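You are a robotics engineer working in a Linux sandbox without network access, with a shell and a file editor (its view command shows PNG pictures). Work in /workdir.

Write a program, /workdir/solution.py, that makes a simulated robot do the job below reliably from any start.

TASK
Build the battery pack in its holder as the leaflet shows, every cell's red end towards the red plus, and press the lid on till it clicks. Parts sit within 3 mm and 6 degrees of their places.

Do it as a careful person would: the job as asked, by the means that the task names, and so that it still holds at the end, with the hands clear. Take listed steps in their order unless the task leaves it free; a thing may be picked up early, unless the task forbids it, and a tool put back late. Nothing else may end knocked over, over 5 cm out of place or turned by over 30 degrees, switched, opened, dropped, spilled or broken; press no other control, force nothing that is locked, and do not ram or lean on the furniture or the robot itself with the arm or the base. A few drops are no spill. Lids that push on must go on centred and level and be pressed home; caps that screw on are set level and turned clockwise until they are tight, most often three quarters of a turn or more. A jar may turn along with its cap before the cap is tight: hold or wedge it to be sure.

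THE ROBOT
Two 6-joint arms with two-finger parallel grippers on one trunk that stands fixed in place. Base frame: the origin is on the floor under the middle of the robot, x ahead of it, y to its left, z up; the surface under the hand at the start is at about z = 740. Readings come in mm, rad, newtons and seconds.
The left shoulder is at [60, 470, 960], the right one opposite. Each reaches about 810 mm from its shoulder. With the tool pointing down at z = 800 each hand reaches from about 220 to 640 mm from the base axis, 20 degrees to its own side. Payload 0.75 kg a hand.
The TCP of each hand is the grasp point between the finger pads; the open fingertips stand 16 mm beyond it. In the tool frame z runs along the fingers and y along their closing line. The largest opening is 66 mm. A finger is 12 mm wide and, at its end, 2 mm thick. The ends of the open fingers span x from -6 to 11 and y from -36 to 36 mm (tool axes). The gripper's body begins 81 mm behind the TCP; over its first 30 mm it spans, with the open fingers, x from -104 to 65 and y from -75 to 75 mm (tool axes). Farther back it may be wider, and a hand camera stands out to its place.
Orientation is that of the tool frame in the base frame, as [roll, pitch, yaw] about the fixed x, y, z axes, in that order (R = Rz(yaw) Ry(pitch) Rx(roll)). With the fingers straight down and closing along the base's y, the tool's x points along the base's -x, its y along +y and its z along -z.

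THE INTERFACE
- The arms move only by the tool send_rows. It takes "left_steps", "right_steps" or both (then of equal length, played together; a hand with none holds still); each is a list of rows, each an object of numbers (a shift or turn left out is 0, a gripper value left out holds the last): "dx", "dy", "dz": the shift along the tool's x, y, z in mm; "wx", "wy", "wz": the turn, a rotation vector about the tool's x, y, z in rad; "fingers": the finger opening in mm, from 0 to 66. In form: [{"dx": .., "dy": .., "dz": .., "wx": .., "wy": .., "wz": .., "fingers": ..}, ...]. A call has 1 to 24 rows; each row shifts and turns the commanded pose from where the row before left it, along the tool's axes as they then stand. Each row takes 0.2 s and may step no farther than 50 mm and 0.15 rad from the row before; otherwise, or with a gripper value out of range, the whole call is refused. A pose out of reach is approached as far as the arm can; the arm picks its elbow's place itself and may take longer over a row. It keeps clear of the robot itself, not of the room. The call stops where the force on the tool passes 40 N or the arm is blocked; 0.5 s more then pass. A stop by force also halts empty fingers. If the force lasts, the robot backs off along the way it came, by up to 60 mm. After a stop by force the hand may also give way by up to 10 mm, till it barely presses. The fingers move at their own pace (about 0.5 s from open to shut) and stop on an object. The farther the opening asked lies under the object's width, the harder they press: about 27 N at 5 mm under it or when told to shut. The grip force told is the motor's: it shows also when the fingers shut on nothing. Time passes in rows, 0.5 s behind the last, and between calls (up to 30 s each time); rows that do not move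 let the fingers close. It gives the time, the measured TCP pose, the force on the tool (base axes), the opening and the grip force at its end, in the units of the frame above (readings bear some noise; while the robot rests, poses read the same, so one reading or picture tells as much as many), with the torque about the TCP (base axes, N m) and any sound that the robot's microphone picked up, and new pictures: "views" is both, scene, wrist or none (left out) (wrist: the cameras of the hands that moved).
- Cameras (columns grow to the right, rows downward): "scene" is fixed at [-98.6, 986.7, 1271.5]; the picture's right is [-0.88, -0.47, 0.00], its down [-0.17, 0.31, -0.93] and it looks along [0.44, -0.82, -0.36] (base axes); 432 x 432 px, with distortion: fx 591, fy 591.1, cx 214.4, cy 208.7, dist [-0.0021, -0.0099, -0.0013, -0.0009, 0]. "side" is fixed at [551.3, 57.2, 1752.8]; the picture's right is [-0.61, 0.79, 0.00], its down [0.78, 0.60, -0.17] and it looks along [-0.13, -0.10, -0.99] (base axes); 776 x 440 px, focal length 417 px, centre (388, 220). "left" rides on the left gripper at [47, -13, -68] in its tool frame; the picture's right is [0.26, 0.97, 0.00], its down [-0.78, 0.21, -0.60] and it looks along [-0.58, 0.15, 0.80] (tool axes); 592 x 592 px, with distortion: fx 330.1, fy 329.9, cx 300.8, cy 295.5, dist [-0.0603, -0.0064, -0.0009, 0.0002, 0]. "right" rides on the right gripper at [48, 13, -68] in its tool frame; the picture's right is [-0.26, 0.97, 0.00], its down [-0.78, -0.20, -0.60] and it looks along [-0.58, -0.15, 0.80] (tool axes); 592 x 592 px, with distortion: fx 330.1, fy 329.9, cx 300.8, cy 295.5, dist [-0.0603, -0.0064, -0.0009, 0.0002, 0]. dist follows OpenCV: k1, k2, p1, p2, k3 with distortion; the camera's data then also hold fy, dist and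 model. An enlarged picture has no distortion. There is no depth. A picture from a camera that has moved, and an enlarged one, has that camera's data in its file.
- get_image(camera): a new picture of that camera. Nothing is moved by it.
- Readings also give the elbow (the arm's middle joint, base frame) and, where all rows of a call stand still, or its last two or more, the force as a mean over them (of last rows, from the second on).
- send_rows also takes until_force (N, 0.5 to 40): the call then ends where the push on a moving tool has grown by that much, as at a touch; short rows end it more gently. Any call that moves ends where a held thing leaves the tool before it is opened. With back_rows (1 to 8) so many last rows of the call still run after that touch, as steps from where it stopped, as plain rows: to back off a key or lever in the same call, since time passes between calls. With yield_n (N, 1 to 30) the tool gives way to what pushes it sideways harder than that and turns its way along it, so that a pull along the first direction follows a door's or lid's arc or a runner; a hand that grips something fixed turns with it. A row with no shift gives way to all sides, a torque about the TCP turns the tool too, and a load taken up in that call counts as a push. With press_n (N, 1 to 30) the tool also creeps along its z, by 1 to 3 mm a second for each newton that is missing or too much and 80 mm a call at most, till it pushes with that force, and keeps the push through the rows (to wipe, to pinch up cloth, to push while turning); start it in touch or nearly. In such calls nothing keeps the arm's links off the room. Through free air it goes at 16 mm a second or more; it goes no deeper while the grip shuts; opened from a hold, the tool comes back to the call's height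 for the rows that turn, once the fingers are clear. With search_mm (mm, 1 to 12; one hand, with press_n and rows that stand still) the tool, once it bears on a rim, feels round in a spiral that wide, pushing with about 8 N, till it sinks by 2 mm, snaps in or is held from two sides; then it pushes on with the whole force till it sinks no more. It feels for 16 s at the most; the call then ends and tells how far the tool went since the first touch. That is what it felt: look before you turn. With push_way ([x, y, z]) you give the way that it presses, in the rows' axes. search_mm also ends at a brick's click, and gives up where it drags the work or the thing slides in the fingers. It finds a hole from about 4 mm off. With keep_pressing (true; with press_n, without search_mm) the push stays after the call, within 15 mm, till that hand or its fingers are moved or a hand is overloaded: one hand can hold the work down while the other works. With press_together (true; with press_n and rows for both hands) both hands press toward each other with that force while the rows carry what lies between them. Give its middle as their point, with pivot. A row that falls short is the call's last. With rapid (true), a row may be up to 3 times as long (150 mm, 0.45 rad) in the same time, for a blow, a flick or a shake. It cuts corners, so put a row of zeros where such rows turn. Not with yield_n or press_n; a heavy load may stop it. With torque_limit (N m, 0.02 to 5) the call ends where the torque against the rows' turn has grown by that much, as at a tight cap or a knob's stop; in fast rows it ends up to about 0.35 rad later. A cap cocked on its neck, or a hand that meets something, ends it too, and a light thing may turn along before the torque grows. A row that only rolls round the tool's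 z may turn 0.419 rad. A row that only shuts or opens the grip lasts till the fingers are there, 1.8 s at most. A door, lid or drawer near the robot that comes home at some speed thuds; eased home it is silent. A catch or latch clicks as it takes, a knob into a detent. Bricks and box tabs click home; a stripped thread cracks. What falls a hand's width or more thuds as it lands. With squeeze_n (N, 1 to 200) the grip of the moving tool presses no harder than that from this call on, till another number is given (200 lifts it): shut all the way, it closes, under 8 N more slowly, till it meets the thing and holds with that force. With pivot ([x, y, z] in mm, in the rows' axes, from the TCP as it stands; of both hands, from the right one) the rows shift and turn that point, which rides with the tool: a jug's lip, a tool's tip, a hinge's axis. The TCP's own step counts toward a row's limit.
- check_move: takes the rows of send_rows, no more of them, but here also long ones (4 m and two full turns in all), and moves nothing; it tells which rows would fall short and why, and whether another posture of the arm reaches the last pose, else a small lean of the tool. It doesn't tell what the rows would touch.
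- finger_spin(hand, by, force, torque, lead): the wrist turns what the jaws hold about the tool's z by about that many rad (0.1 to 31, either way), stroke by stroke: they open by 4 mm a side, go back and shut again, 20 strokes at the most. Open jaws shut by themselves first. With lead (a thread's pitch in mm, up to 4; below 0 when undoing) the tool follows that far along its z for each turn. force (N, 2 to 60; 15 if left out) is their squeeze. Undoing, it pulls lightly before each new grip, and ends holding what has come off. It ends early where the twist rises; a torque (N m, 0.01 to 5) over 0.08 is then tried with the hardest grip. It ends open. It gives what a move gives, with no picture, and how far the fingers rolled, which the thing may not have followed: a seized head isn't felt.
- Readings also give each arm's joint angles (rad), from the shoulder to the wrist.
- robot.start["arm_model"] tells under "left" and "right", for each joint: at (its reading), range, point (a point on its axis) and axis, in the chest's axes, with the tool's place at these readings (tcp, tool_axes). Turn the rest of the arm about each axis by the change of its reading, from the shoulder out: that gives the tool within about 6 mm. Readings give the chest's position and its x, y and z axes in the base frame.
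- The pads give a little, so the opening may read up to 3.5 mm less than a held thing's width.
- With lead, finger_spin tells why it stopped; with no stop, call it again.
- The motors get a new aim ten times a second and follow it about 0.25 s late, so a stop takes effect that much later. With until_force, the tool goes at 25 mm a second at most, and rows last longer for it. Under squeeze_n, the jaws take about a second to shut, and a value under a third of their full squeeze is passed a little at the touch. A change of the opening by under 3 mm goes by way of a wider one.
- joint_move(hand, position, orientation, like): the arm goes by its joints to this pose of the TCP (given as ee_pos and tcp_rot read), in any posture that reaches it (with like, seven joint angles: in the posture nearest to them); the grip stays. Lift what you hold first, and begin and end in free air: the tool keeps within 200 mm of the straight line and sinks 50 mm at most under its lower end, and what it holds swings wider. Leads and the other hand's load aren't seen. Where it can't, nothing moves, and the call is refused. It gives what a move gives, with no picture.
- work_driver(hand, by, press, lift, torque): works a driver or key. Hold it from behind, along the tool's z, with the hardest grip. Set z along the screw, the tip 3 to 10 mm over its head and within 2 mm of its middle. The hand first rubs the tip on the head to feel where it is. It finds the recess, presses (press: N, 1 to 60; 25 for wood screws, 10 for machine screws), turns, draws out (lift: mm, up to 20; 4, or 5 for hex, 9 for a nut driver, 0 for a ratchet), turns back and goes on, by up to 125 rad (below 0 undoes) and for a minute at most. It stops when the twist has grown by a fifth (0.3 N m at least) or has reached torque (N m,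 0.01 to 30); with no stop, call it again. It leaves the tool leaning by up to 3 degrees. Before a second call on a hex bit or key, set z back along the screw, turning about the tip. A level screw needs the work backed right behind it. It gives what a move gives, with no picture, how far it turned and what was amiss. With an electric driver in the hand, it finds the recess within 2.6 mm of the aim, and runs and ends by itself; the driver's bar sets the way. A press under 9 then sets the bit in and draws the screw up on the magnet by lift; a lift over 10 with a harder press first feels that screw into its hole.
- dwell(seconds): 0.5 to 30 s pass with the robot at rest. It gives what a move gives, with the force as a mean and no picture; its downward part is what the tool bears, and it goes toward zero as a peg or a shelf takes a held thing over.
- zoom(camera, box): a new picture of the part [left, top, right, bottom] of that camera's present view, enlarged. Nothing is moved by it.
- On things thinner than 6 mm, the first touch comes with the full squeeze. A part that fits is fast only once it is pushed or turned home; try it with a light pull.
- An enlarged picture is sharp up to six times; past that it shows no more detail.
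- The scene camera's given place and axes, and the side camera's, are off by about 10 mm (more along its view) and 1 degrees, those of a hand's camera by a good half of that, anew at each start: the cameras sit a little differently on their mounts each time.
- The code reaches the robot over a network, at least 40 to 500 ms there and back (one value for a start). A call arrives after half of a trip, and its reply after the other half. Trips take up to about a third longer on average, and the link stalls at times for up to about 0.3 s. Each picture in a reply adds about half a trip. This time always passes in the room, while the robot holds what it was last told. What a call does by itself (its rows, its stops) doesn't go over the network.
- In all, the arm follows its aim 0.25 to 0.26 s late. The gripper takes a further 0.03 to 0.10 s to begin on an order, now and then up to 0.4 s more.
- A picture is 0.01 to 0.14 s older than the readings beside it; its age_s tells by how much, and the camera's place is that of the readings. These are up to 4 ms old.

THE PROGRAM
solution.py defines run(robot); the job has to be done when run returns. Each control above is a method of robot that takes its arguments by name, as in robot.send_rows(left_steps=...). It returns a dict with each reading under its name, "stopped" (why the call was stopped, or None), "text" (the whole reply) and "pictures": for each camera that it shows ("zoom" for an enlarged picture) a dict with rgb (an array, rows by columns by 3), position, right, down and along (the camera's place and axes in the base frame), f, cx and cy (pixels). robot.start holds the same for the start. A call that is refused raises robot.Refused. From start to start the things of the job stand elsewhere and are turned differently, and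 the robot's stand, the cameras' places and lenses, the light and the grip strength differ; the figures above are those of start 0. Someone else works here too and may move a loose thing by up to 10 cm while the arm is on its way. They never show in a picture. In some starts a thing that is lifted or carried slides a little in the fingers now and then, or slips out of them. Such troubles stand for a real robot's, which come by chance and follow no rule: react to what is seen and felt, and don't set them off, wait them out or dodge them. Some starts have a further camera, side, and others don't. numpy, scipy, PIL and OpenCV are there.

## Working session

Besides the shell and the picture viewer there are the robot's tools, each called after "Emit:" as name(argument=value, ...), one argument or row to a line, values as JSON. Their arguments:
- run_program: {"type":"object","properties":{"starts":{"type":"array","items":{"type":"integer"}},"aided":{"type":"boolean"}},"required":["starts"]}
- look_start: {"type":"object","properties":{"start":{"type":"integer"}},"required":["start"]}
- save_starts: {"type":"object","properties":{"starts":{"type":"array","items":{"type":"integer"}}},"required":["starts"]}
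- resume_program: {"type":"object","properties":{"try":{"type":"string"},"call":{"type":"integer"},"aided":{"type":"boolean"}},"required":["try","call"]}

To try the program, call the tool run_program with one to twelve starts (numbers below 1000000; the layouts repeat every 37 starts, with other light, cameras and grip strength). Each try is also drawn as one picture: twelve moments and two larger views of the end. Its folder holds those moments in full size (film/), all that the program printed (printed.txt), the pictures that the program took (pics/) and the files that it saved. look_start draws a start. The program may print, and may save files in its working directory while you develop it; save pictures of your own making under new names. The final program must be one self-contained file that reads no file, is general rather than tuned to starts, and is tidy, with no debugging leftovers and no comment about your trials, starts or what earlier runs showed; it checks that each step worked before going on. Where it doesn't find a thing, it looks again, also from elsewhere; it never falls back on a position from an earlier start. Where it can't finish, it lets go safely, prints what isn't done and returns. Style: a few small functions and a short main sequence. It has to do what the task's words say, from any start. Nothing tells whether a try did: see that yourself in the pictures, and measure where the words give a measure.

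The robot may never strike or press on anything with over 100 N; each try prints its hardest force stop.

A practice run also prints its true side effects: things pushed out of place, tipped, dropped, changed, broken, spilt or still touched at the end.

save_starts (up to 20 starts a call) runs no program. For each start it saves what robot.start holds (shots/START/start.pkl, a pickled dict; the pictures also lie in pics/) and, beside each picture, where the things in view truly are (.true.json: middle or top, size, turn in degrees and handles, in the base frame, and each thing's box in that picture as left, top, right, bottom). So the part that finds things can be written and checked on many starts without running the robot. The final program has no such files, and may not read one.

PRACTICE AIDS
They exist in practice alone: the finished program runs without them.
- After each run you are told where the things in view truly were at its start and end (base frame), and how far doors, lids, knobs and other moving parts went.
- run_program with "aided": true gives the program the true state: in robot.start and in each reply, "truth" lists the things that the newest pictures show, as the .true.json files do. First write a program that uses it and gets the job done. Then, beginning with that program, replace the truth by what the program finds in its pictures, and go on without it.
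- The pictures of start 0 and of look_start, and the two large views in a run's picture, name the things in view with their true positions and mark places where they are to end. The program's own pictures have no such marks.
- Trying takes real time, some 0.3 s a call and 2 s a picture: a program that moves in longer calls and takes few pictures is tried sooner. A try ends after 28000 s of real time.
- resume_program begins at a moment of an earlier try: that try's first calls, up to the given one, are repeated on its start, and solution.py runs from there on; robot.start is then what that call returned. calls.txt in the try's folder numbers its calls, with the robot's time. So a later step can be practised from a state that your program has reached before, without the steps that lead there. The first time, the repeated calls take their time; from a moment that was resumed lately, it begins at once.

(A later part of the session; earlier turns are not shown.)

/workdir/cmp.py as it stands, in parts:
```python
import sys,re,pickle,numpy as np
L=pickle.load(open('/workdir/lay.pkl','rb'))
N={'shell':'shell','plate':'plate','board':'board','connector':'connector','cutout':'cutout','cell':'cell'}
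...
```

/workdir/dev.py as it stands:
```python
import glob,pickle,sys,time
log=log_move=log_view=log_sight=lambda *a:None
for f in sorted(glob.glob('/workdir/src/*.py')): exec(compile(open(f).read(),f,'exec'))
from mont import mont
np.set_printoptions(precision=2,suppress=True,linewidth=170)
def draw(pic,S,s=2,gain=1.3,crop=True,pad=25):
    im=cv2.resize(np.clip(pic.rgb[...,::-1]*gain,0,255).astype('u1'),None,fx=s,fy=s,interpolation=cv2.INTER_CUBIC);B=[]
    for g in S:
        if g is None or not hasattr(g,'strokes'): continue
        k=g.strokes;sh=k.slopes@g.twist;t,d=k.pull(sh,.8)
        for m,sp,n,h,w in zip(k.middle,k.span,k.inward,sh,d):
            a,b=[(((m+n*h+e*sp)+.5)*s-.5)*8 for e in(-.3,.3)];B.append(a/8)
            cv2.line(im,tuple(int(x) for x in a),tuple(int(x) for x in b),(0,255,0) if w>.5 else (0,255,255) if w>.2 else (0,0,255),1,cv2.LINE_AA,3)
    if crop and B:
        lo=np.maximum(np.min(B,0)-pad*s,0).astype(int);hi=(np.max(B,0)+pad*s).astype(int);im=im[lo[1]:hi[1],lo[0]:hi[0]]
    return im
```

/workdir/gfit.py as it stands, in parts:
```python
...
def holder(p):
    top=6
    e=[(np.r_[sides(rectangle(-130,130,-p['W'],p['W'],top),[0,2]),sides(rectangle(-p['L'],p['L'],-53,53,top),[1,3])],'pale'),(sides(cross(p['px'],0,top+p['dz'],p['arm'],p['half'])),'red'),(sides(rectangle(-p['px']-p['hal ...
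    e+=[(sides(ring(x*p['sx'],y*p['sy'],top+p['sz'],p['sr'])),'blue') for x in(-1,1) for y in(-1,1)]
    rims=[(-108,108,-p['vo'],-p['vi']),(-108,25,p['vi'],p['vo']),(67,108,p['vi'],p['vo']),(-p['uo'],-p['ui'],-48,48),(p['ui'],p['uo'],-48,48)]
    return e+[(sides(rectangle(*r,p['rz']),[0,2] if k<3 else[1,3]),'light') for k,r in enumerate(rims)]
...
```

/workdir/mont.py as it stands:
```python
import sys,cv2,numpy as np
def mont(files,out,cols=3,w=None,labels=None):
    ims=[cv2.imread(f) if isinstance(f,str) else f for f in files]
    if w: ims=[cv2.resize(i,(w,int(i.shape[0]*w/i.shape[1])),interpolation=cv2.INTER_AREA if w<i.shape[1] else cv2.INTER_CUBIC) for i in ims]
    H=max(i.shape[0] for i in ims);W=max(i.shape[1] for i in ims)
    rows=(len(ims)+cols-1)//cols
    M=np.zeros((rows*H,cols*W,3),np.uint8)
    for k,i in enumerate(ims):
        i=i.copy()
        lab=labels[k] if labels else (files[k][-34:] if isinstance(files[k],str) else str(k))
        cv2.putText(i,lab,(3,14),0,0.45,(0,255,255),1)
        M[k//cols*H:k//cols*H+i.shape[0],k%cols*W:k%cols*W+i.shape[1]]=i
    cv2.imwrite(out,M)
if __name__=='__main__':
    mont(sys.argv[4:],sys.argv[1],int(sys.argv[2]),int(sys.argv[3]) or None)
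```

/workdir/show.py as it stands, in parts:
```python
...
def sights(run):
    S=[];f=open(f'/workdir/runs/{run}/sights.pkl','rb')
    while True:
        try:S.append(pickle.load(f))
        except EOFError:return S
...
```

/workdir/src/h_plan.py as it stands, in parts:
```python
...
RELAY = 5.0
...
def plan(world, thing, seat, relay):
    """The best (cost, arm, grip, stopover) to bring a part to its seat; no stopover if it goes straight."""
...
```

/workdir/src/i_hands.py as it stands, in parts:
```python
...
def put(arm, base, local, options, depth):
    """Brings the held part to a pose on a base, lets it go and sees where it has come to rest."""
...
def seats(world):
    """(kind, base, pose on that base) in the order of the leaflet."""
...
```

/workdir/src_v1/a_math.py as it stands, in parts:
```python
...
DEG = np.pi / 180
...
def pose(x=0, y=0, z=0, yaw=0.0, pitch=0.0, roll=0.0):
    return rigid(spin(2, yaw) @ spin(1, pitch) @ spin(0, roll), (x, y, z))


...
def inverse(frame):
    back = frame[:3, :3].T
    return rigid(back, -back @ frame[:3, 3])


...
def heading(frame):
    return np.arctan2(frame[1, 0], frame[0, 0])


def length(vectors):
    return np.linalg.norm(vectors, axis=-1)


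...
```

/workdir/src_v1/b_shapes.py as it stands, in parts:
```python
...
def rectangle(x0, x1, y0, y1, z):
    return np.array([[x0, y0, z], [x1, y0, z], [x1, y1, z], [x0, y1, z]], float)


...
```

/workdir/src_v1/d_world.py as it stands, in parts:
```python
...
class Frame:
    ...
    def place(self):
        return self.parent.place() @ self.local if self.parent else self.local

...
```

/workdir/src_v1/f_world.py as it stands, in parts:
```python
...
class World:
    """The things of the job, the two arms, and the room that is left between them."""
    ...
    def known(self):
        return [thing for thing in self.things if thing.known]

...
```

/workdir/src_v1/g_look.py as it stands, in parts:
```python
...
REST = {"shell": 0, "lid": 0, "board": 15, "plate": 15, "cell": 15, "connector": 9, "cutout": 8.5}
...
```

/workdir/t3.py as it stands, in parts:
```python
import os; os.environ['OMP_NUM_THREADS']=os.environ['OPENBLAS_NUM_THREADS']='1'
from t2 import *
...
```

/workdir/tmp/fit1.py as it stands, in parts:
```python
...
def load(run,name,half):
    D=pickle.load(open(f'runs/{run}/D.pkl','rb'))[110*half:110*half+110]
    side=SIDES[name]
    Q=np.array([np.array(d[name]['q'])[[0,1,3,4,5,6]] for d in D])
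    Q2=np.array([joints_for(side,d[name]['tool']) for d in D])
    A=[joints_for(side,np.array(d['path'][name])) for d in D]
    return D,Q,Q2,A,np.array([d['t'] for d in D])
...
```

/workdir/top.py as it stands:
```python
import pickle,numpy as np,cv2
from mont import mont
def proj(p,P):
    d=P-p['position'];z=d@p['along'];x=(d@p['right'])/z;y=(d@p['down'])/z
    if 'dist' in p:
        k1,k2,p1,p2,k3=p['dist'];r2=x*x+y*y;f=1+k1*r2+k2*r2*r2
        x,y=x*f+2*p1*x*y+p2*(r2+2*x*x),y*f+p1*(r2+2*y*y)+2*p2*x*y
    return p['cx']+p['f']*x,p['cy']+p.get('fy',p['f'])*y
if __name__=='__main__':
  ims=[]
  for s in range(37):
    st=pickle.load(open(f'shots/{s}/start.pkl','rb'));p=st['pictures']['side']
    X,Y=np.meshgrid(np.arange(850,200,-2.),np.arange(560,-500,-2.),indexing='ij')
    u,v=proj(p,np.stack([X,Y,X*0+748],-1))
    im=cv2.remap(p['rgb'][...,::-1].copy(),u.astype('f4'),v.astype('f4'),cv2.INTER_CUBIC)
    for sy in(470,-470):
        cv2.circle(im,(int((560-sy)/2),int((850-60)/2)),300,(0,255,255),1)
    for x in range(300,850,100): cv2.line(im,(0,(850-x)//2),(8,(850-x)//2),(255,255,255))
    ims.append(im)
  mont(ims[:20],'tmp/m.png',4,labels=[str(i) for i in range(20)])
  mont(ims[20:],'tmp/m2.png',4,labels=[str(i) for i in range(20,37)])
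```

```bash
cd /workdir; python - <<'E'
import cv2,numpy as np,pickle
from show import sights
from mont import mont
from dev import *
A=[];L=[]
for run in ('018_start0','018_start6','018_start33','018_start11'):
    S=sights(run)
    for g in S:
        if g['kind'] in('board','connector','cutout') and g['ok'] and len(g['lines']):
            eye=inverse(g['place'])[:3,3]
            if abs(eye[1])/length(eye)<.12: continue
            l=np.array(g['lines'],float)[:,:2]; lo=np.maximum(l.min(0)-15,0).astype(int); hi=(l.max(0)+15).astype(int)
            im=cv2.imread(f'runs/{run}/v{g["n"]}.png')[lo[1]:hi[1],lo[0]:hi[0]]
            s=240/max(im.shape[:2]); A.append(cv2.resize((im*1.4).clip(0,255).astype('u1'),None,fx=s,fy=s,interpolation=cv2.INTER_CUBIC)); L.append(f"{run[9:]}:{g['n']} y{eye[1]:.0f} h{heading(g['camera']@g['place'])/DEG:.0f}")
print(len(A)); mont(A[:28],'tmp/m.png',7,240,L[:28])
E
```

```text
22
```

View /workdir/tmp/m.png

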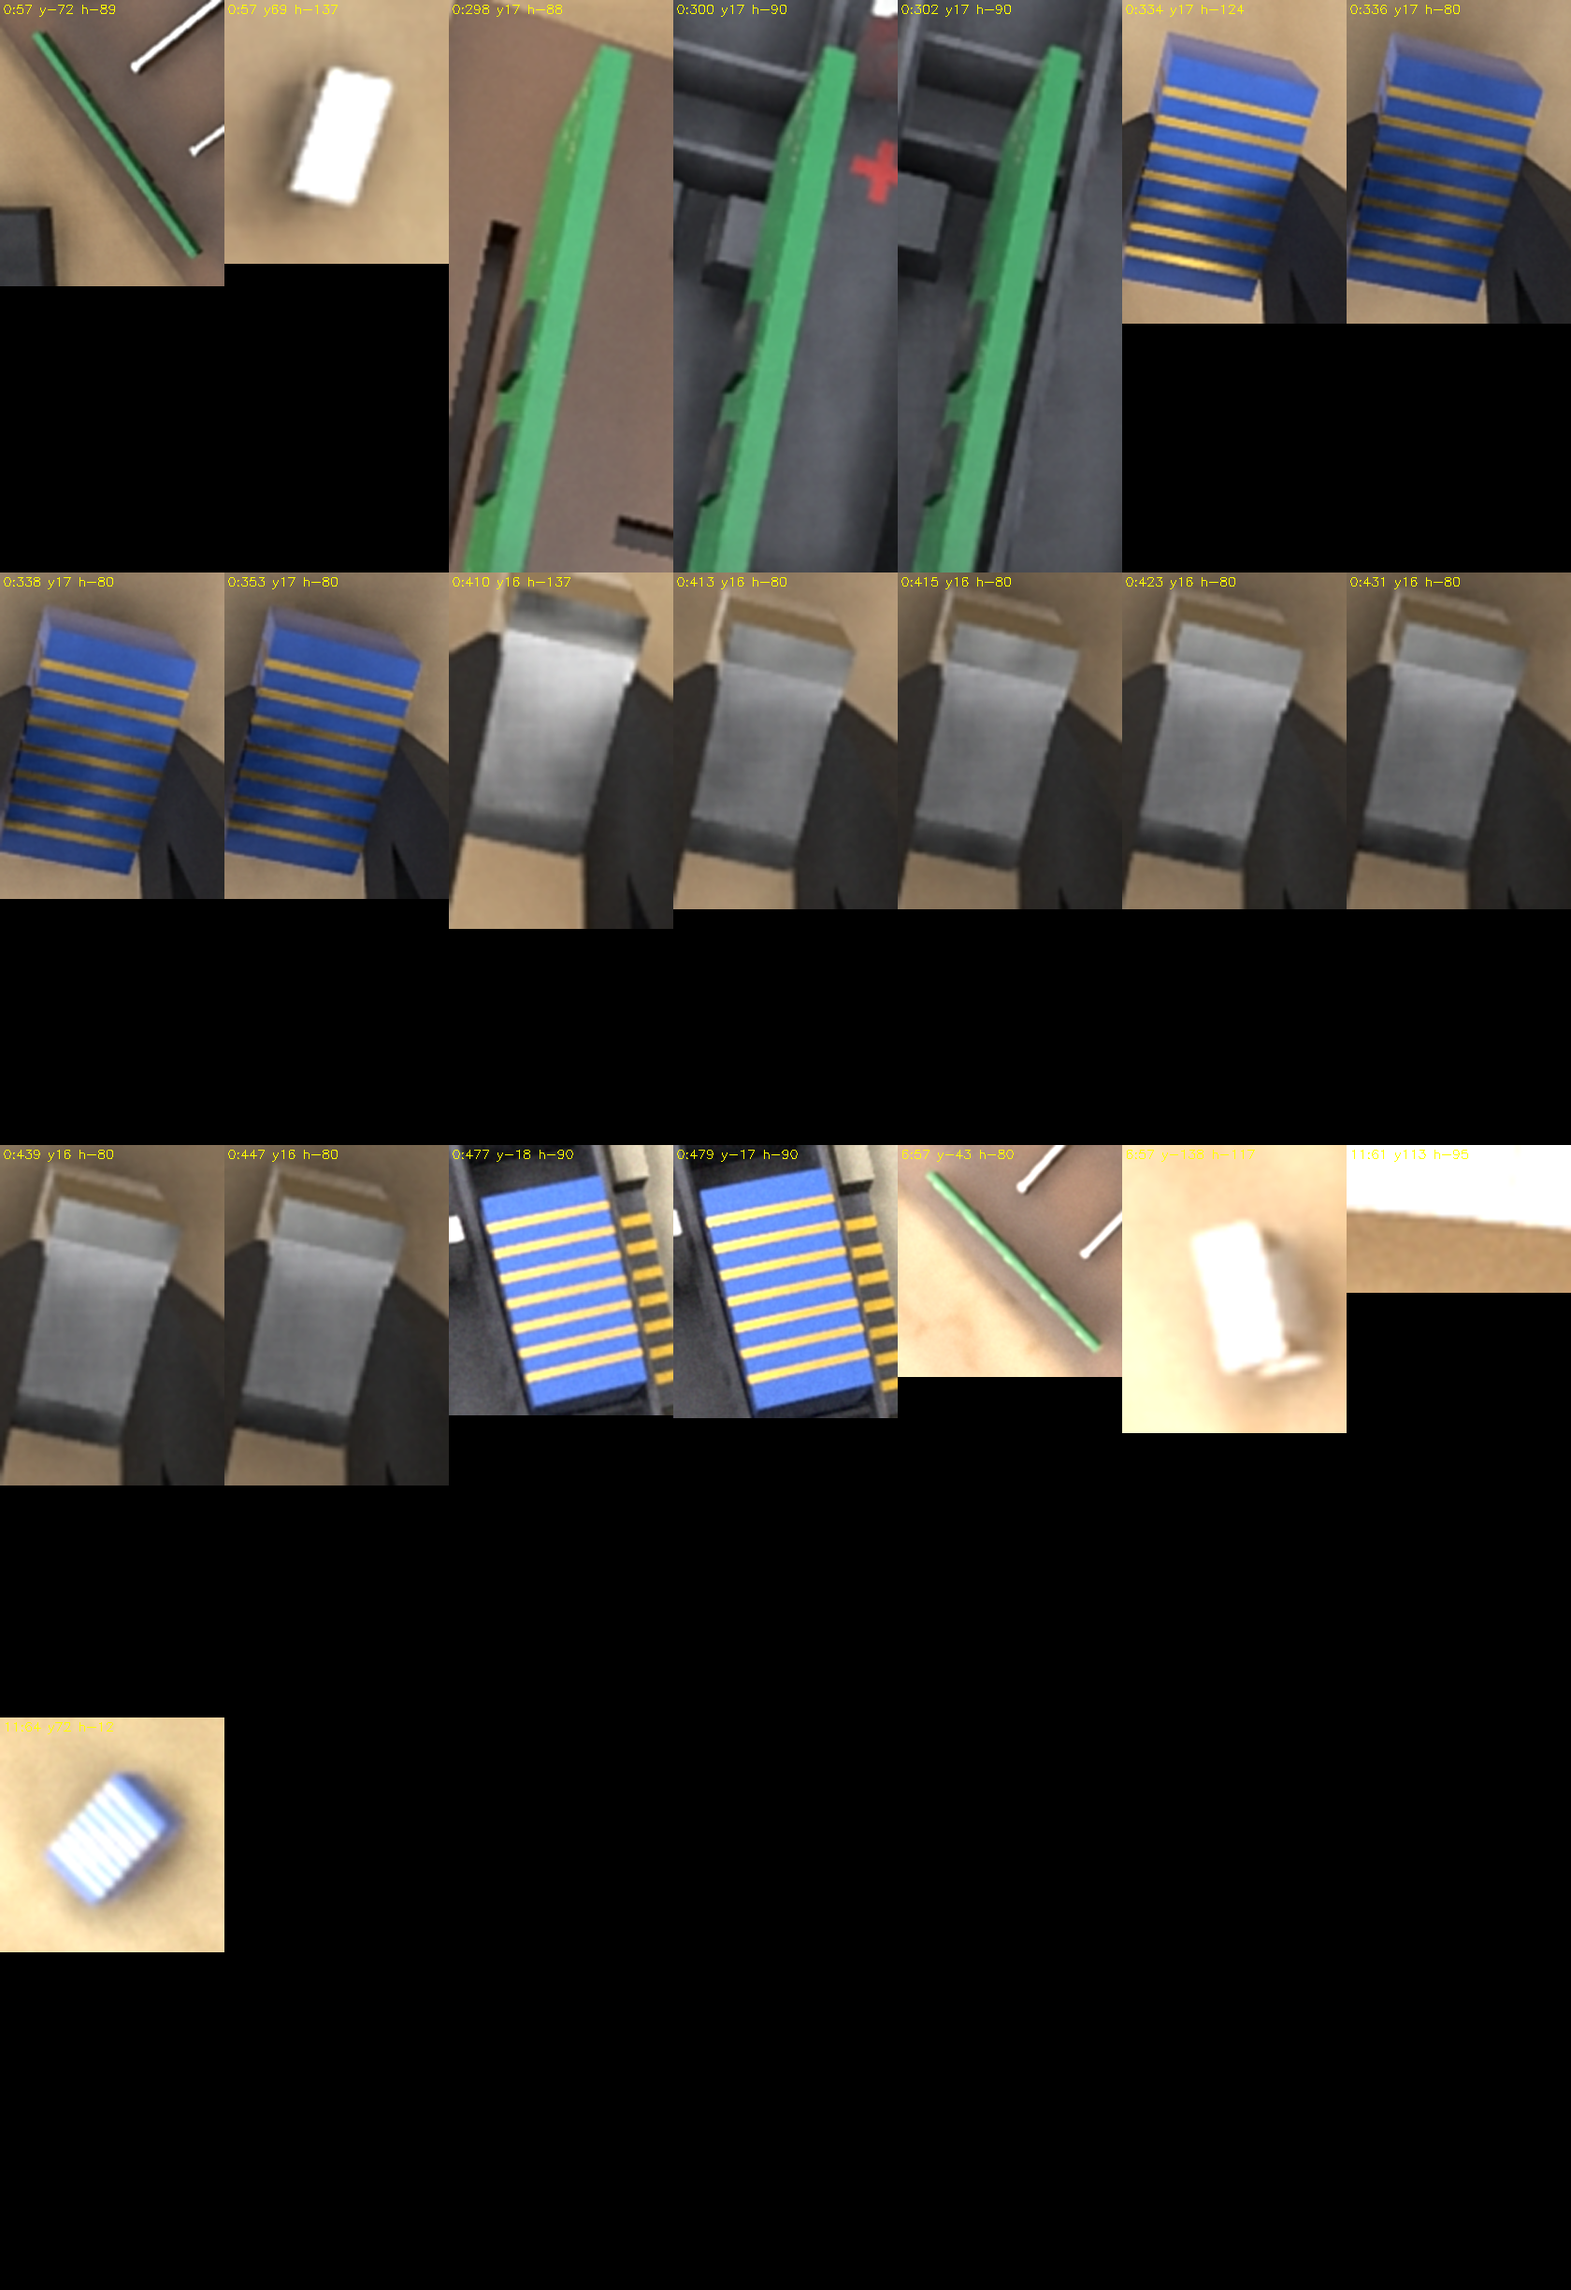

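```bash
cd /workdir; cat tplan.py; cat lay.py | head -30; python - <<'E'
import pickle,json,glob
L=pickle.load(open('lay.pkl','rb')); print(type(L), len(L)); k=list(L)[0] if isinstance(L,dict) else 0; print(L[k])
f=sorted(glob.glob('shots/0/pics/*.true.json')); print(f); d=json.load(open(f[-1])); print(str(d)[:600])
E
cat mont.py
```

```text
from dev import *
exec(open('src/i_seat.py').read()) if 0 else None
class R: start=pickle.load(open('shots/0/start.pkl','rb'))
class Seat:
    def __init__(s,base,local): s.base,s.local=base,local
    def place(s): return s.base.place()@s.local
SE=[('plate',pose(u*PITCH,-LANE/2,11.5,np.pi/2)) for u in(-1.5,-.5,.5,1.5)]+[('board',pose(-40.2,33.45,11.5)),('connector',pose(46.3,33.4,11.5)),('cutout',pose(88.45,33.4,11))]+[('cell',pose(u*PITCH,v*LANE,11.6)) for v in(.5,-.5,-1.5) for u in(-1,0,1)]
for hx,hy in [(553,y) for y in(-110,-60,-30,0,30,60,90)]+[(453,0)]:
    w=World(R);w.holder.local=pose(hx,hy,740,-90*DEG);w.holder.known=True;w.shell.put(w.holder,pose(z=BASE),0);out=[]
    T=list(w.things);t0=time.time()
    for kind,loc in [('shell',None)]+SE+[('lid',pose(z=7))]:
        t=next(t for t in T if t.kind==kind);T.remove(t);P=w.shell.place() if loc is None else w.shell.place()@loc
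        c=[(ease(a,t,P,endings(kind),GRIPS[kind].poses,3)[0]+GRIPS[kind].costs).min() for a in w.arms]
        out.append('%s%.0f%s'%(kind[:2],min(c),'LR'[int(np.argmin(c))]))
        if loc is not None: t.put(w.shell,loc,0)
        t.known=True
    print(hx,hy,' '.join(out),round(time.time()-t0,1))
import pickle,json,numpy as np,cv2,glob
from top import proj
from mont import mont
from kin import *
out={};ims=[]
for s in range(37):
    st=pickle.load(open(f'shots/{s}/start.pkl','rb'));p=dict(st['pictures']['side'])
    T=json.load(open(f'shots/{s}/pics/000_side.true.json'))['things'];U=[t for t in T if 'box' in t]
    P=np.array([t['centre'] for t in U]);B=np.array([[(t['box'][0]+t['box'][2])/2,(t['box'][1]+t['box'][3])/2] for t in U])
    e=np.array(proj(p,P)).T-B
    p['cx']-=np.median(e[:,0]);p['cy']-=np.median(e[:,1])
    X,Y=np.meshgrid(np.arange(900,200,-1.),np.arange(620,-560,-1.),indexing='ij')
    u,v=proj(p,np.stack([X,Y,X*0+752],-1))
    im=cv2.remap(p['rgb'][...,::-1].copy(),u.astype('f4'),v.astype('f4'),cv2.INTER_CUBIC)
    g=im.astype('f4')+1;V=g.max(2);tb=np.median(V[300:600,300:900])
    m=cv2.morphologyEx(((V<0.5*tb)&(g[...,2]-g[...,0]<0.2*V+4)).astype('u1'),cv2.MORPH_CLOSE,np.ones((9,9)))
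    m=cv2.morphologyEx(m,cv2.MORPH_OPEN,np.ones((21,21)))
    best=None
    for c in cv2.findContours(m,cv2.RETR_EXTERNAL,cv2.CHAIN_APPROX_NONE)[0]:
        (cx,cy),(w,h),a=cv2.minAreaRect(c)
        if w<h:w,h,a=h,w,a+90
        sc=abs(w-216)+abs(h-92)
        if 620-cx>100 and 900-cy>480 and (best is None or sc<best[0]): best=(sc,900-cy,620-cx,(-a)%180-90,((cx,cy),(w,h),a))
    ch=(g[...,2]-g[...,1])/V;ct=np.median(ch[300:600,300:900]);hm=((ch<ct*.55)&(ch>-.05)&(V>.7*tb)&(V<1.3*tb)).astype('f4')
    r=cv2.blur(hm,(275,120))-1.1*cv2.blur(hm,(305,136));r[:320]=-1;r[480:]=-1;r[:,:470]=-1;r[:,770:]=-1;cy,cx=np.unravel_index(r.argmax(),r.shape)
    cv2.rectangle(im,(cx-137,cy-60),(cx+137,cy+60),(0,0,255),3)
    if best: cv2.drawContours(im,[cv2.boxPoints(best[4]).astype(int)],0,(0,0,255),3)
    out[s]=dict(holder=(900-cy,620-cx),lid=best and best[1:4],things=T)
    print(s,'H',900-cy,620-cx,'L',best and np.round(best[:4]).astype(int),end=' | ')
    ims.append(im)
<class 'dict'> 37
{'holder': (np.int64(504), np.int64(-9)), 'lid': (677.2644653320312, 232.77645874023438, -33.86368942260742), 'things': [{'name': 'grey pack shell', 'centre': [347.0, -3.0, 746.0], 'size': [216.0, 98.0, 13.0], 'yaw': -85.0, 'tilt': 0, 'foot_top_z': [740.0, 753.0], 'box': [373, 172, 455, 238]}, {'name': 'nickel contact plate', 'centre': [454.0, 308.0, 755.0], 'size': [3.0, 62.0, 18.0], 'yaw': -89.0, 'tilt': 0, 'foot_top_z': [746.0, 764.0], 'box': [492, 316, 509, 340]}, {'name': 'nickel contact plate', 'centre': [455.0, 268.0, 755.0], 'size': [3.0, 62.0, 18.0], 'yaw': -89.0, 'tilt': 0, 'foot_top_z': [746.0, 764.0], 'box': [478, 306, 495, 329]}, {'name': 'nickel contact plate', 'centre': [456.0, 228.0, 755.0], 'size': [3.0, 62.0, 18.0], 'yaw': -89.0, 'tilt': 0, 'foot_top_z': [746.0, 764.0], 'box': [463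, 295, 480, 318]}, {'name': 'nickel contact plate', 'centre': [456.0, 188.0, 755.0], 'size': [3.0, 62.0, 18.0], 'yaw': -89.0, 'tilt': 0, 'foot_top_z': [746.0, 764.0], 'box': [449, 285, 466, 308]}, {'name': 'green guard board', 'centre': [510.0, 249.0, 755.0], 'size': [110.0, 3.0, 18.0], 'yaw': -89.0, 'tilt': 0, 'foot_top_z': [746.0, 764.0], 'box': [445, 316, 486, 347]}, {'name': 'blue pack connector', 'centre': [358.0, 233.0, 749.0], 'size': [30.0, 18.0, 18.0], 'yaw': 56.0, 'tilt': 0, 'foot_top_z': [740.0, 758.0], 'box': [491, 267, 504, 282]}, {'name': 'white thermal cutout', 'centre': [383.0, 326.0, 748.0], 'size': [20.0, 10.0, 17.0], 'yaw': -137.0, 'tilt': 0, 'foot_top_z': [740.0, 757.0], 'box': [520, 303, 527, 312]}, {'name': 'lithium cell', 'centre': [413.0, -246.0, 755.0], 'size': [65.0, 18.0, 18.0], 'yaw': -85.0, 'tilt': 9, 'foot_top_z': [745.0, 766.0], 'box': [311, 162, 338, 182]}, {'name': 'lithium cell', 'centre': [420.0, -330.0, 755.0], 'size': [65.0, 18.0, 18.0], 'yaw': 95.0, 'tilt': 9, 'foot_top_z': [745.0, 766.0], 'box': [283, 145, 309, 164]}, {'name': 'lithium cell', 'centre': [450.0, -242.0, 755.0], 'size': [65.0, 18.0, 18.0], 'yaw': -85.0, 'tilt': 9, 'foot_top_z': [745.0, 766.0], 'box': [303, 175, 329, 195]}, {'name': 'lithium cell', 'centre': [458.0, -326.0, 755.0], 'size': [65.0, 18.0, 18.0], 'yaw': -85.0, 'tilt': 9, 'foot_top_z': [745.0, 766.0], 'box': [274, 157, 301, 177]}, {'name': 'lithium cell', 'centre': [488.0, -239.0, 755.0], 'size': [65.0, 18.0, 18.0], 'yaw': 95.0, 'tilt': 9, 'foot_top_z': [745.0, 766.0], 'box': [294, 188, 320, 208]}, {'name': 'lithium cell', 'centre': [496.0, -323.0, 755.0], 'size': [65.0, 18.0, 18.0], 'yaw': -85.0, 'tilt': 9, 'foot_top_z': [745.0, 766.0], 'box': [265, 170, 292, 190]}, {'name': 'lithium cell', 'centre': [526.0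, -235.0, 755.0], 'size': [65.0, 18.0, 18.0], 'yaw': 95.0, 'tilt': 9, 'foot_top_z': [745.0, 766.0], 'box': [285, 201, 312, 221]}, {'name': 'lithium cell', 'centre': [534.0, -319.0, 755.0], 'size': [65.0, 18.0, 18.0], 'yaw': -85.0, 'tilt': 9, 'foot_top_z': [745.0, 766.0], 'box': [256, 183, 283, 203]}]}
['shots/0/pics/000_left.true.json', 'shots/0/pics/000_right.true.json', 'shots/0/pics/000_scene.true.json', 'shots/0/pics/000_side.true.json']
{'time_s': 0.0, 'things': [{'name': 'grey pack shell', 'centre': [347.0, -3.0, 746.0], 'size': [216.0, 98.0, 13.0], 'yaw': -85.0, 'tilt': 0, 'foot_top_z': [740.0, 753.0], 'box': [373, 172, 455, 238]}, {'name': 'nickel contact plate', 'centre': [454.0, 308.0, 755.0], 'size': [3.0, 62.0, 18.0], 'yaw': -89.0, 'tilt': 0, 'foot_top_z': [746.0, 764.0], 'box': [492, 316, 509, 340]}, {'name': 'nickel contact plate', 'centre': [455.0, 268.0, 755.0], 'size': [3.0, 62.0, 18.0], 'yaw': -89.0, 'tilt': 0, 'foot_top_z': [746.0, 764.0], 'box': [478, 306, 495, 329]}, {'name': 'nickel contact plate', 'centre': 
import sys,cv2,numpy as np
def mont(files,out,cols=3,w=None,labels=None):
    ims=[cv2.imread(f) if isinstance(f,str) else f for f in files]
    if w: ims=[cv2.resize(i,(w,int(i.shape[0]*w/i.shape[1])),interpolation=cv2.INTER_AREA if w<i.shape[1] else cv2.INTER_CUBIC) for i in ims]
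    H=max(i.shape[0] for i in ims);W=max(i.shape[1] for i in ims)
    rows=(len(ims)+cols-1)//cols
    M=np.zeros((rows*H,cols*W,3),np.uint8)
    for k,i in enumerate(ims):
        i=i.copy()
        lab=labels[k] if labels else (files[k][-34:] if isinstance(files[k],str) else str(k))
        cv2.putText(i,lab,(3,14),0,0.45,(0,255,255),1)
        M[k//cols*H:k//cols*H+i.shape[0],k%cols*W:k%cols*W+i.shape[1]]=i
    cv2.imwrite(out,M)
if __name__=='__main__':
    mont(sys.argv[4:],sys.argv[1],int(sys.argv[2]),int(sys.argv[3]) or None)
```

```bash
cd /workdir; cat > lays.py <<'E'
import os; os.environ['OMP_NUM_THREADS']=os.environ['OPENBLAS_NUM_THREADS']='1'
from dev import *
class R: start=pickle.load(open('/workdir/shots/0/start.pkl','rb'))
LAY=pickle.load(open('/workdir/lay.pkl','rb'))
KIND={'shell':'shell','plate':'plate','board':'board','connector':'connector','cutout':'cutout','cell':'cell'}
def layout(s):
    L=LAY[s]; w=World(R); hx,hy=L['holder']; w.holder.local=pose(hx+5,hy,740,-90*DEG); w.holder.known=True
    cells=[]
    for t in L['things']:
        kind=t['name'].split()[-1]
        if kind not in KIND: continue
        th=next(x for x in w.things if x.kind==kind and not x.known); x,y,z=t['centre']
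        th.put(None,pose(x,y,740+REST[kind],(t['yaw']+90*(kind=='plate'))*DEG),0); th.known=True
        if kind=='cell': cells.append(th)
    if len(cells)==8:
        th=w.things[-1]; th.put(None,cells[6].local.copy(),0); th.local[:3,3]+=cells[6].local[:3,3]-cells[4].local[:3,3]; th.known=True
    if L['lid']: w.lid.put(None,pose(*L['lid'][:2],740,L['lid'][2]*DEG),0); w.lid.known=True
    return w
E
cat > tp2.py <<'E'
from lays import *
from multiprocessing import Pool
def f(s):
    w=layout(s); out=[]
    for kind,base,local in seats(w):
        loose=[t for t in w.known() if t.kind==kind and not t.seated]
        if not loose: out.append(kind[:2]+'?'); continue
        cost,arm,grip,stop,thing=min([(*plan(w,t,base.place()@local,RELAY),t) for t in loose],key=lambda x:x[0])
        out.append('%s%.0f%s%s'%(kind[:2] if kind not in('plate','cell') else '',cost,arm.name[0],'*' if stop is not None else ''))
        thing.put(base,local,0); thing.seated=True
    return '%d (%d,%d) '%(s,*w.holder.place()[:2,3])+' '.join(out)
for l in Pool(2).imap(f,range(37)): print(l,flush=True)
E
time python tp2.py
```

```text
0 (509,-9) sh3r 1l 2l 6l 6l* bo3l co7l* cu7l* 6r 3r 2r 6r 4r 2r 7r 3r 3r li4l
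1 (559,44) sh18l* 1l 2l 5l 8l* bo5l coinfl cu16l* 9r* 10r* 6r 8r* 10r* 9r 9r* 12r* infl liinfl
2 (558,-149) sh17r 8l* 6l* 6l* 6l* bo10l* co7l* cuinfl 3r 3r 2r 3r 3r 3r 24r* 24r* 25r li11l*
3 (508,-109) sh2r 3l 6l* 6l* 6l* bo8l* co6l* cu13r 3r 1r 1r 2r 1r 1r 2r 2r infl li16l*
4 (559,93) sh3l 1l 2l 4l 9l bo3l co21l cuinfl 5l 6l 10r 7r* 8r* 10r* 7r* 8r* 11r* li4l
5 (558,42) sh4l 1l 2l 4l 7l* bo5l coinfl cu13l* 8r* 10r* 5r 8r* 9r* 8r 8r* 11r* 14r* li5l
6 (510,38) sh3l 0l 1l 3l 6l* bo2l co13l cu8l* 7r* 5r 3r 7r* 7r 3r 7r* 9r* 9r li6l
7 (446,-147) sh62l* 4l 5l* 5l* 5l* bo6l co5l* cu5l* 2r 2r 2r 3r 4r 9r 12r 16r infl liinfl
8 (501,-121) shinfl 5l 6l* 6l* 6l* bo9l* co1r cu6l* 2r 2r 3r 2r 10r 11r 14r 17r 26r li12l*
9 (459,-60) sh2r 1l 2l 5l* 5l* bo3l co6l* cu6l* 2r 1r 1r 2r 1r 1r 2r 2r 1r li6l
10 (520,-2) sh4l 1l 3l 6l 6l* bo4l co8l* cu6r 8r* 4r 3r 6r 4r 2r 7r* 4r 2r li4l
11 (460,-60) sh2r 1l 3l 5l* 5l* bo3l co6l* cu2r 2r 1r 1r 2r 1r 1r 2r 2r infl liinfl
12 (582,-1) shinfl 2l 4l 9l* 7l* boinfl co14l* cu16l* 8l infl 5r 10r* 10r 5r 9r* 8r 5r liinfl
13 (510,-10) sh3r 1l 2l 7l* 6l* bo3l co7l* cu7l* 7r 4r 3r 5r 4r 2r 6r 4r 2r li4l
14 (558,91) sh3l 1l 1l 4l 9l bo4l co7l cuinfl 7l 9r* 10r 7r* 8r* 9r 8r* 8r* 11r* li5l
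15 (457,-59) sh1r 1l 3l 5l* 5l* bo2l co8r cu5l* 2r 1r 1r 2r 1r 1r 2r 2r 1r li4l
16 (450,-149) sh2r 4l 5l* 5l* 5l* bo6l co7l* cu5l* 1r 1r 1r 2r 4r 7r 13r 26r infl li7l
17 (443,-149) sh14r 3l 5l* 5l* 6l* bo6l co6l* cu5l* 1r 1r 2r 3r 5r 5r 11r 18r 23r li8l
18 (578,-101) shinfl 7l 8l* 7l* 6l* bo46l* co9l* cu8l* 8r 7r 5r 7r 9r 9r 24r* 45r* infl liinfl
19 (460,61) sh1l 0l 0l 1l 4l bo1l co2l cu3l 6r* 4r 2r 6r* 5r 3r 6r* 6r* 3r liinfl
20 (509,-111) sh2r 3l 6l* 6l* 6l* bo9l* co6l* cu4r 3r 2r 1r 2r 1r 1r 2r 1r 1r liinfl
21 (460,40) sh2l 0l 1l 4l 6l* bo1l co3l cu4l 6r* 3r 2r 5r 4r 2r 6r* 5r 3r liinfl
22 (509,-10) sh3r 0l 2l 6l 6l* bo3l co7l* cu7l* 6r 3r 2r 7r* 4r 2r 7r* 5r 3r liinfl
23 (458,-104) sh1r 1l 6l* 5l* 6l* bo5l co1r cu1r 2r 1r 1r 1r 1r 1r 1r 1r 1r li5l
24 (461,-110) sh1r 2l 6l* 5l* 5l* bo3r co4r cu3r 2r 1r 1r 1r 1r 1r 1r 1r 1r li6l
25 (509,-62) sh2r 1l 4l 6l* 6l* bo6l co5r cu7l* 4r 2r 1r 4r 2r 1r 3r 2r 1r liinfl
26 (457,-8) sh3r 0l 1l 4l 5l* bo1l co5l cu6l* 4r 2r 1r 4r 2r 1r 3r 2r 1r li3l
27 (462,-56) sh2r 1l 3l 5l* 5l* bo2l co4r cu6l* 2r 1r 1r 2r 1r 1r 2r 1r 1r liinfl
28 (461,-114) sh1r 2l 6l* 5l* 5l* bo5l co2r cu3r 1r 1r 1r 1r 1r 1r 1r 1r 1r li7l
29 (511,-8) sh4l 1l 2l 6l 6l* bo3l co8l* cu7l* 7r 3r 2r 5r 3r 2r 7r* 3r 1r liinfl
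30 (459,39) sh2l 0l 1l 3l 6l* bo1l co2l cu3l 5l 3r 2r 5r 3r 2r 6r* 4r 2r li2l
31 (457,-11) sh4l 0l 1l 5l 5l* bo2l coinfl cu6l* 4r 2r 1r 3r 2r 2r 3r 3r 2r li8l
32 (509,-112) sh2r 3l 6l* 6l* 6l* bo9l* co6r cu1r 3r 1r 1r 2r 1r 1r 2r 2r 1r liinfl
33 (559,-60) sh6r 3l 9l* 7l* 7l* bo17l* co9l* cu4r 9r 4r 3r 7r 4r 2r 7r 4r 3r liinfl
34 (509,88) sh2l 0l 1l 2l 5l bo2l co7l cuinfl 4l 5l 4r 6r* 7r* 5r 7r* 7r* 7r liinfl
35 (507,-10) sh11r 1l 3l 6l 6l* bo3l co7l* cu7l* 6r 3r 2r 7r 3r 2r 7r* 4r 3r liinfl
36 (426,-149) sh2r 3l 5l* 5l* 5l* bo5l co5l* cu5l* 1r 2r 1r 1r 3r 2r 5r 16r 21r li5l
real	7m9.757s
user	11m3.278s
sys	0m49.725s
```

```bash
cd /workdir; python - <<'E'
import pickle,numpy as np
L=pickle.load(open('lay.pkl','rb'))
for s in range(37):
    T=L[s]['things']; g=lambda k:[t for t in T if t['name'].endswith(k)]
    f=lambda t:'%d,%d/%d'%(*t['centre'][:2],t['yaw'])
    c=np.array([t['centre'] for t in g('cell')]); p=np.array([t['centre'] for t in g('plate')])
    print(s,'H%d,%d'%L[s]['holder'],'sh',*map(f,g('shell')),'pl %d,%d/%d'%(*p.mean(0)[:2],g('plate')[0]['yaw']),'bo',*map(f,g('board')),'co',*map(f,g('connector')),'cu',*map(f,g('cutout')),'ce %d,%d/%d'%(*c.mean(0)[:2],g('cell')[0]['yaw']%180),'L',L[s]['lid'] and '%d,%d/%d'%L[s]['lid'])
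E
```

```text
0 H504,-9 sh 347,-3/-85 pl 455,248/-89 bo 510,249/-89 co 358,233/56 cu 383,326/-137 ce 473,-282/95 L 677,232/-33
1 H554,44 sh 418,48/78 pl 517,300/-90 bo 572,300/-90 co 449,340/-56 cu 468,191/153 ce 569,-231/88 L 849,324/-89
2 H553,-149 sh 405,79/-97 pl 493,301/-84 bo 548,308/-84 co 391,323/59 cu 648,54/107 ce 504,-213/92 L 715,282/-32
3 H503,-109 sh 359,-57/-90 pl 414,161/-85 bo 469,166/-85 co 567,266/133 cu 614,-27/27 ce 533,-370/83 L 668,226/-76
4 H554,93 sh 390,61/-90 pl 403,326/-92 bo 458,323/-92 co 659,140/-86 cu 679,221/-46 ce 435,-175/102 L 646,440/73
5 H553,42 sh 407,34/-112 pl 472,294/-76 bo 526,308/-76 co 634,71/80 cu 391,238/-66 ce 542,-218/91 L 728,411/-42
6 H505,38 sh 357,49/-99 pl 434,305/-81 bo 489,314/-81 co 617,203/62 cu 539,230/-115 ce 508,-214/98 L 790,375/0
7 H441,-147 sh 362,30/-87 pl 481,284/-90 bo 536,284/-90 co 307,243/51 cu 327,183/146 ce 478,-204/88 L 693,323/-90
8 H496,-121 sh 349,145/75 pl 516,354/-100 bo 571,345/-100 co 331,-19/27 cu 333,366/-147 ce 445,-152/89 L 738,360/12
9 H454,-60 sh 302,-63/-85 pl 364,187/-84 bo 419,193/-84 co 496,141/-88 cu 272,285/64 ce 378,-298/75 L 685,238/34
10 H515,-2 sh 304,13/-98 pl 390,242/-96 bo 445,236/-96 co 509,307/-103 cu 300,163/25 ce 405,-251/85 L 671,200/10
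11 H455,-60 sh 302,-128/-88 pl 365,189/-97 bo 420,183/-97 co 491,166/169 cu 259,129/84 ce 487,-319/95 L 655,146/66
12 H577,-1 sh 320,77/-88 pl 415,318/-90 bo 470,318/-90 co 308,318/-107 cu 502,204/167 ce 376,-222/82 L 638,323/63
13 H505,-10 sh 361,5/-85 pl 471,236/-90 bo 526,236/-90 co 400,275/127 cu 370,339/-176 ce 402,-248/65 L 689,257/-36
14 H553,91 sh 418,90/-90 pl 527,342/-93 bo 582,339/-93 co 402,294/-168 cu 434,262/-180 ce 474,-155/73 L 752,326/-25
15 H452,-59 sh 307,-26/-87 pl 411,210/-97 bo 466,204/-97 co 540,61/27 cu 329,192/74 ce 344,-316/86 L 618,203/-10
16 H445,-149 sh 347,-28/82 pl 447,253/-93 bo 502,250/-93 co 333,338/177 cu 586,305/-44 ce 484,-262/92 L 702,213/1
17 H438,-149 sh 318,27/-89 pl 388,278/-71 bo 440,297/-71 co 344,427/-138 cu 296,166/-42 ce 391,-202/79 L 633,347/-23
18 H573,-101 sh 363,108/-83 pl 466,367/-97 bo 521,361/-97 co 322,334/13 cu 371,380/-88 ce 521,-155/90 L 712,423/79
19 H455,61 sh 301,2/-95 pl 486,232/-90 bo 542,233/-90 co 360,188/-66 cu 306,262/-17 ce 341,-267/95 L 691,229/86
20 H504,-111 sh 365,-108/-96 pl 516,169/-91 bo 571,168/-91 co 420,94/-15 cu 413,54/168 ce 448,-355/80 L 741,207/-67
21 H455,40 sh 322,24/-91 pl 324,289/-89 bo 379,291/-89 co 427,322/-6 cu 282,179/147 ce 441,-218/83 L 726,202/-90
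22 H504,-10 sh 367,16/-87 pl 482,234/-85 bo 537,238/-85 co 507,362/89 cu 337,235/115 ce 476,-258/82 L 689,232/60
23 H453,-104 sh 293,-109/-89 pl 370,159/-95 bo 425,154/-95 co 268,110/-78 cu 286,40/140 ce 422,-364/97 L 658,245/25
24 H456,-110 sh 301,-97/-90 pl 304,151/-103 bo 358,139/-103 co 477,63/-175 cu 438,67/101 ce 436,-364/97 L 661,121/-19
25 H504,-62 sh 350,-46/-91 pl 457,199/-89 bo 513,199/-89 co 381,131/-163 cu 552,199/89 ce 438,-303/82 L 713,152/51
26 H452,-8 sh 303,140/-83 pl 448,261/-84 bo 503,267/-84 co 354,283/-174 cu 434,143/-71 ce 376,-286/91 L 652,170/-6
27 H457,-56 sh 313,-75/89 pl 395,213/-99 bo 450,205/-99 co 532,10/-110 cu 537,175/133 ce 397,-329/93 L 657,200/64
28 H456,-114 sh 298,-102/-89 pl 406,187/-88 bo 461,190/-88 co 283,69/-178 cu 279,158/-124 ce 453,-316/97 L 714,213/20
29 H506,-8 sh 359,22/-99 pl 400,244/-89 bo 455,245/-89 co 378,379/75 cu 322,343/8 ce 415,-264/93 L 712,288/69
30 H454,39 sh 317,85/-86 pl 417,300/-90 bo 472,300/-90 co 298,283/-166 cu 355,327/103 ce 329,-234/95 L 605,384/66
31 H452,-11 sh 307,19/71 pl 438,250/-101 bo 492,241/-101 co 579,118/-87 cu 341,326/139 ce 316,-286/92 L 670,264/-90
32 H504,-112 sh 364,-95/-90 pl 482,170/-93 bo 538,167/-93 co 381,94/169 cu 341,58/-93 ce 394,-343/80 L 705,164/77
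33 H554,-60 sh 409,-61/-114 pl 543,218/-95 bo 598,213/-95 co 440,249/-8 cu 357,99/50 ce 464,-307/91 L 723,185/-89
34 H504,88 sh 348,125/-74 pl 518,360/-83 bo 573,367/-83 co 608,213/60 cu 639,129/-78 ce 400,-182/95 L 743,382/-89
35 H502,-10 sh 365,-40/74 pl 396,249/-95 bo 451,244/-95 co 298,229/-19 cu 313,332/171 ce 482,-279/92 L 695,215/48
36 H421,-149 sh 298,10/-93 pl 377,303/-78 bo 431,315/-78 co 265,316/7 cu 270,208/-166 ce 369,-220/92 L 553,365/73
```

```bash
cd /workdir; python - <<'E'
import pickle,numpy as np,cv2,json
from top import proj
from mont import mont
L=pickle.load(open('lay.pkl','rb'))
fix={2:(554,40),7:(504,40),8:(504,90),12:(454,40),16:(504,-10),17:(454,40),18:(504,90),36:(454,40),10:(454,-10)}
for s,h in fix.items(): L[s]['holder']=h
pickle.dump(L,open('lay.pkl','wb'))
ims=[];S=(2,4,5,31,34,10,3,15)
for s in S:
    st=pickle.load(open(f'shots/{s}/start.pkl','rb'));p=dict(st['pictures']['side'])
    T=json.load(open(f'shots/{s}/pics/000_side.true.json'))['things'];U=[t for t in T if 'box' in t]
    P=np.array([t['centre'] for t in U]);B=np.array([[(t['box'][0]+t['box'][2])/2,(t['box'][1]+t['box'][3])/2] for t in U])
    e=np.array(proj(p,P)).T-B
    p['cx']-=np.median(e[:,0]);p['cy']-=np.median(e[:,1]); hx,hy=L[s]['holder']; hx+=5
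    X,Y=np.meshgrid(np.arange(hx+300,hx-260,-2.),np.arange(hy+450,hy-450,-2.),indexing='ij')
    u,v=proj(p,np.stack([X,Y,X*0+745],-1))
    im=cv2.remap(p['rgb'][...,::-1].copy(),u.astype('f4'),v.astype('f4'),cv2.INTER_CUBIC)
    cv2.rectangle(im,(225-70,150-31),(225+70,150+31),(0,0,255),1); cv2.line(im,(225-80,100),(450,100),(255,0,0),1)
    ims.append(im)
mont(ims,'tmp/m.png',3,None,[str(s) for s in S])
E
```

```text
(no output)
```

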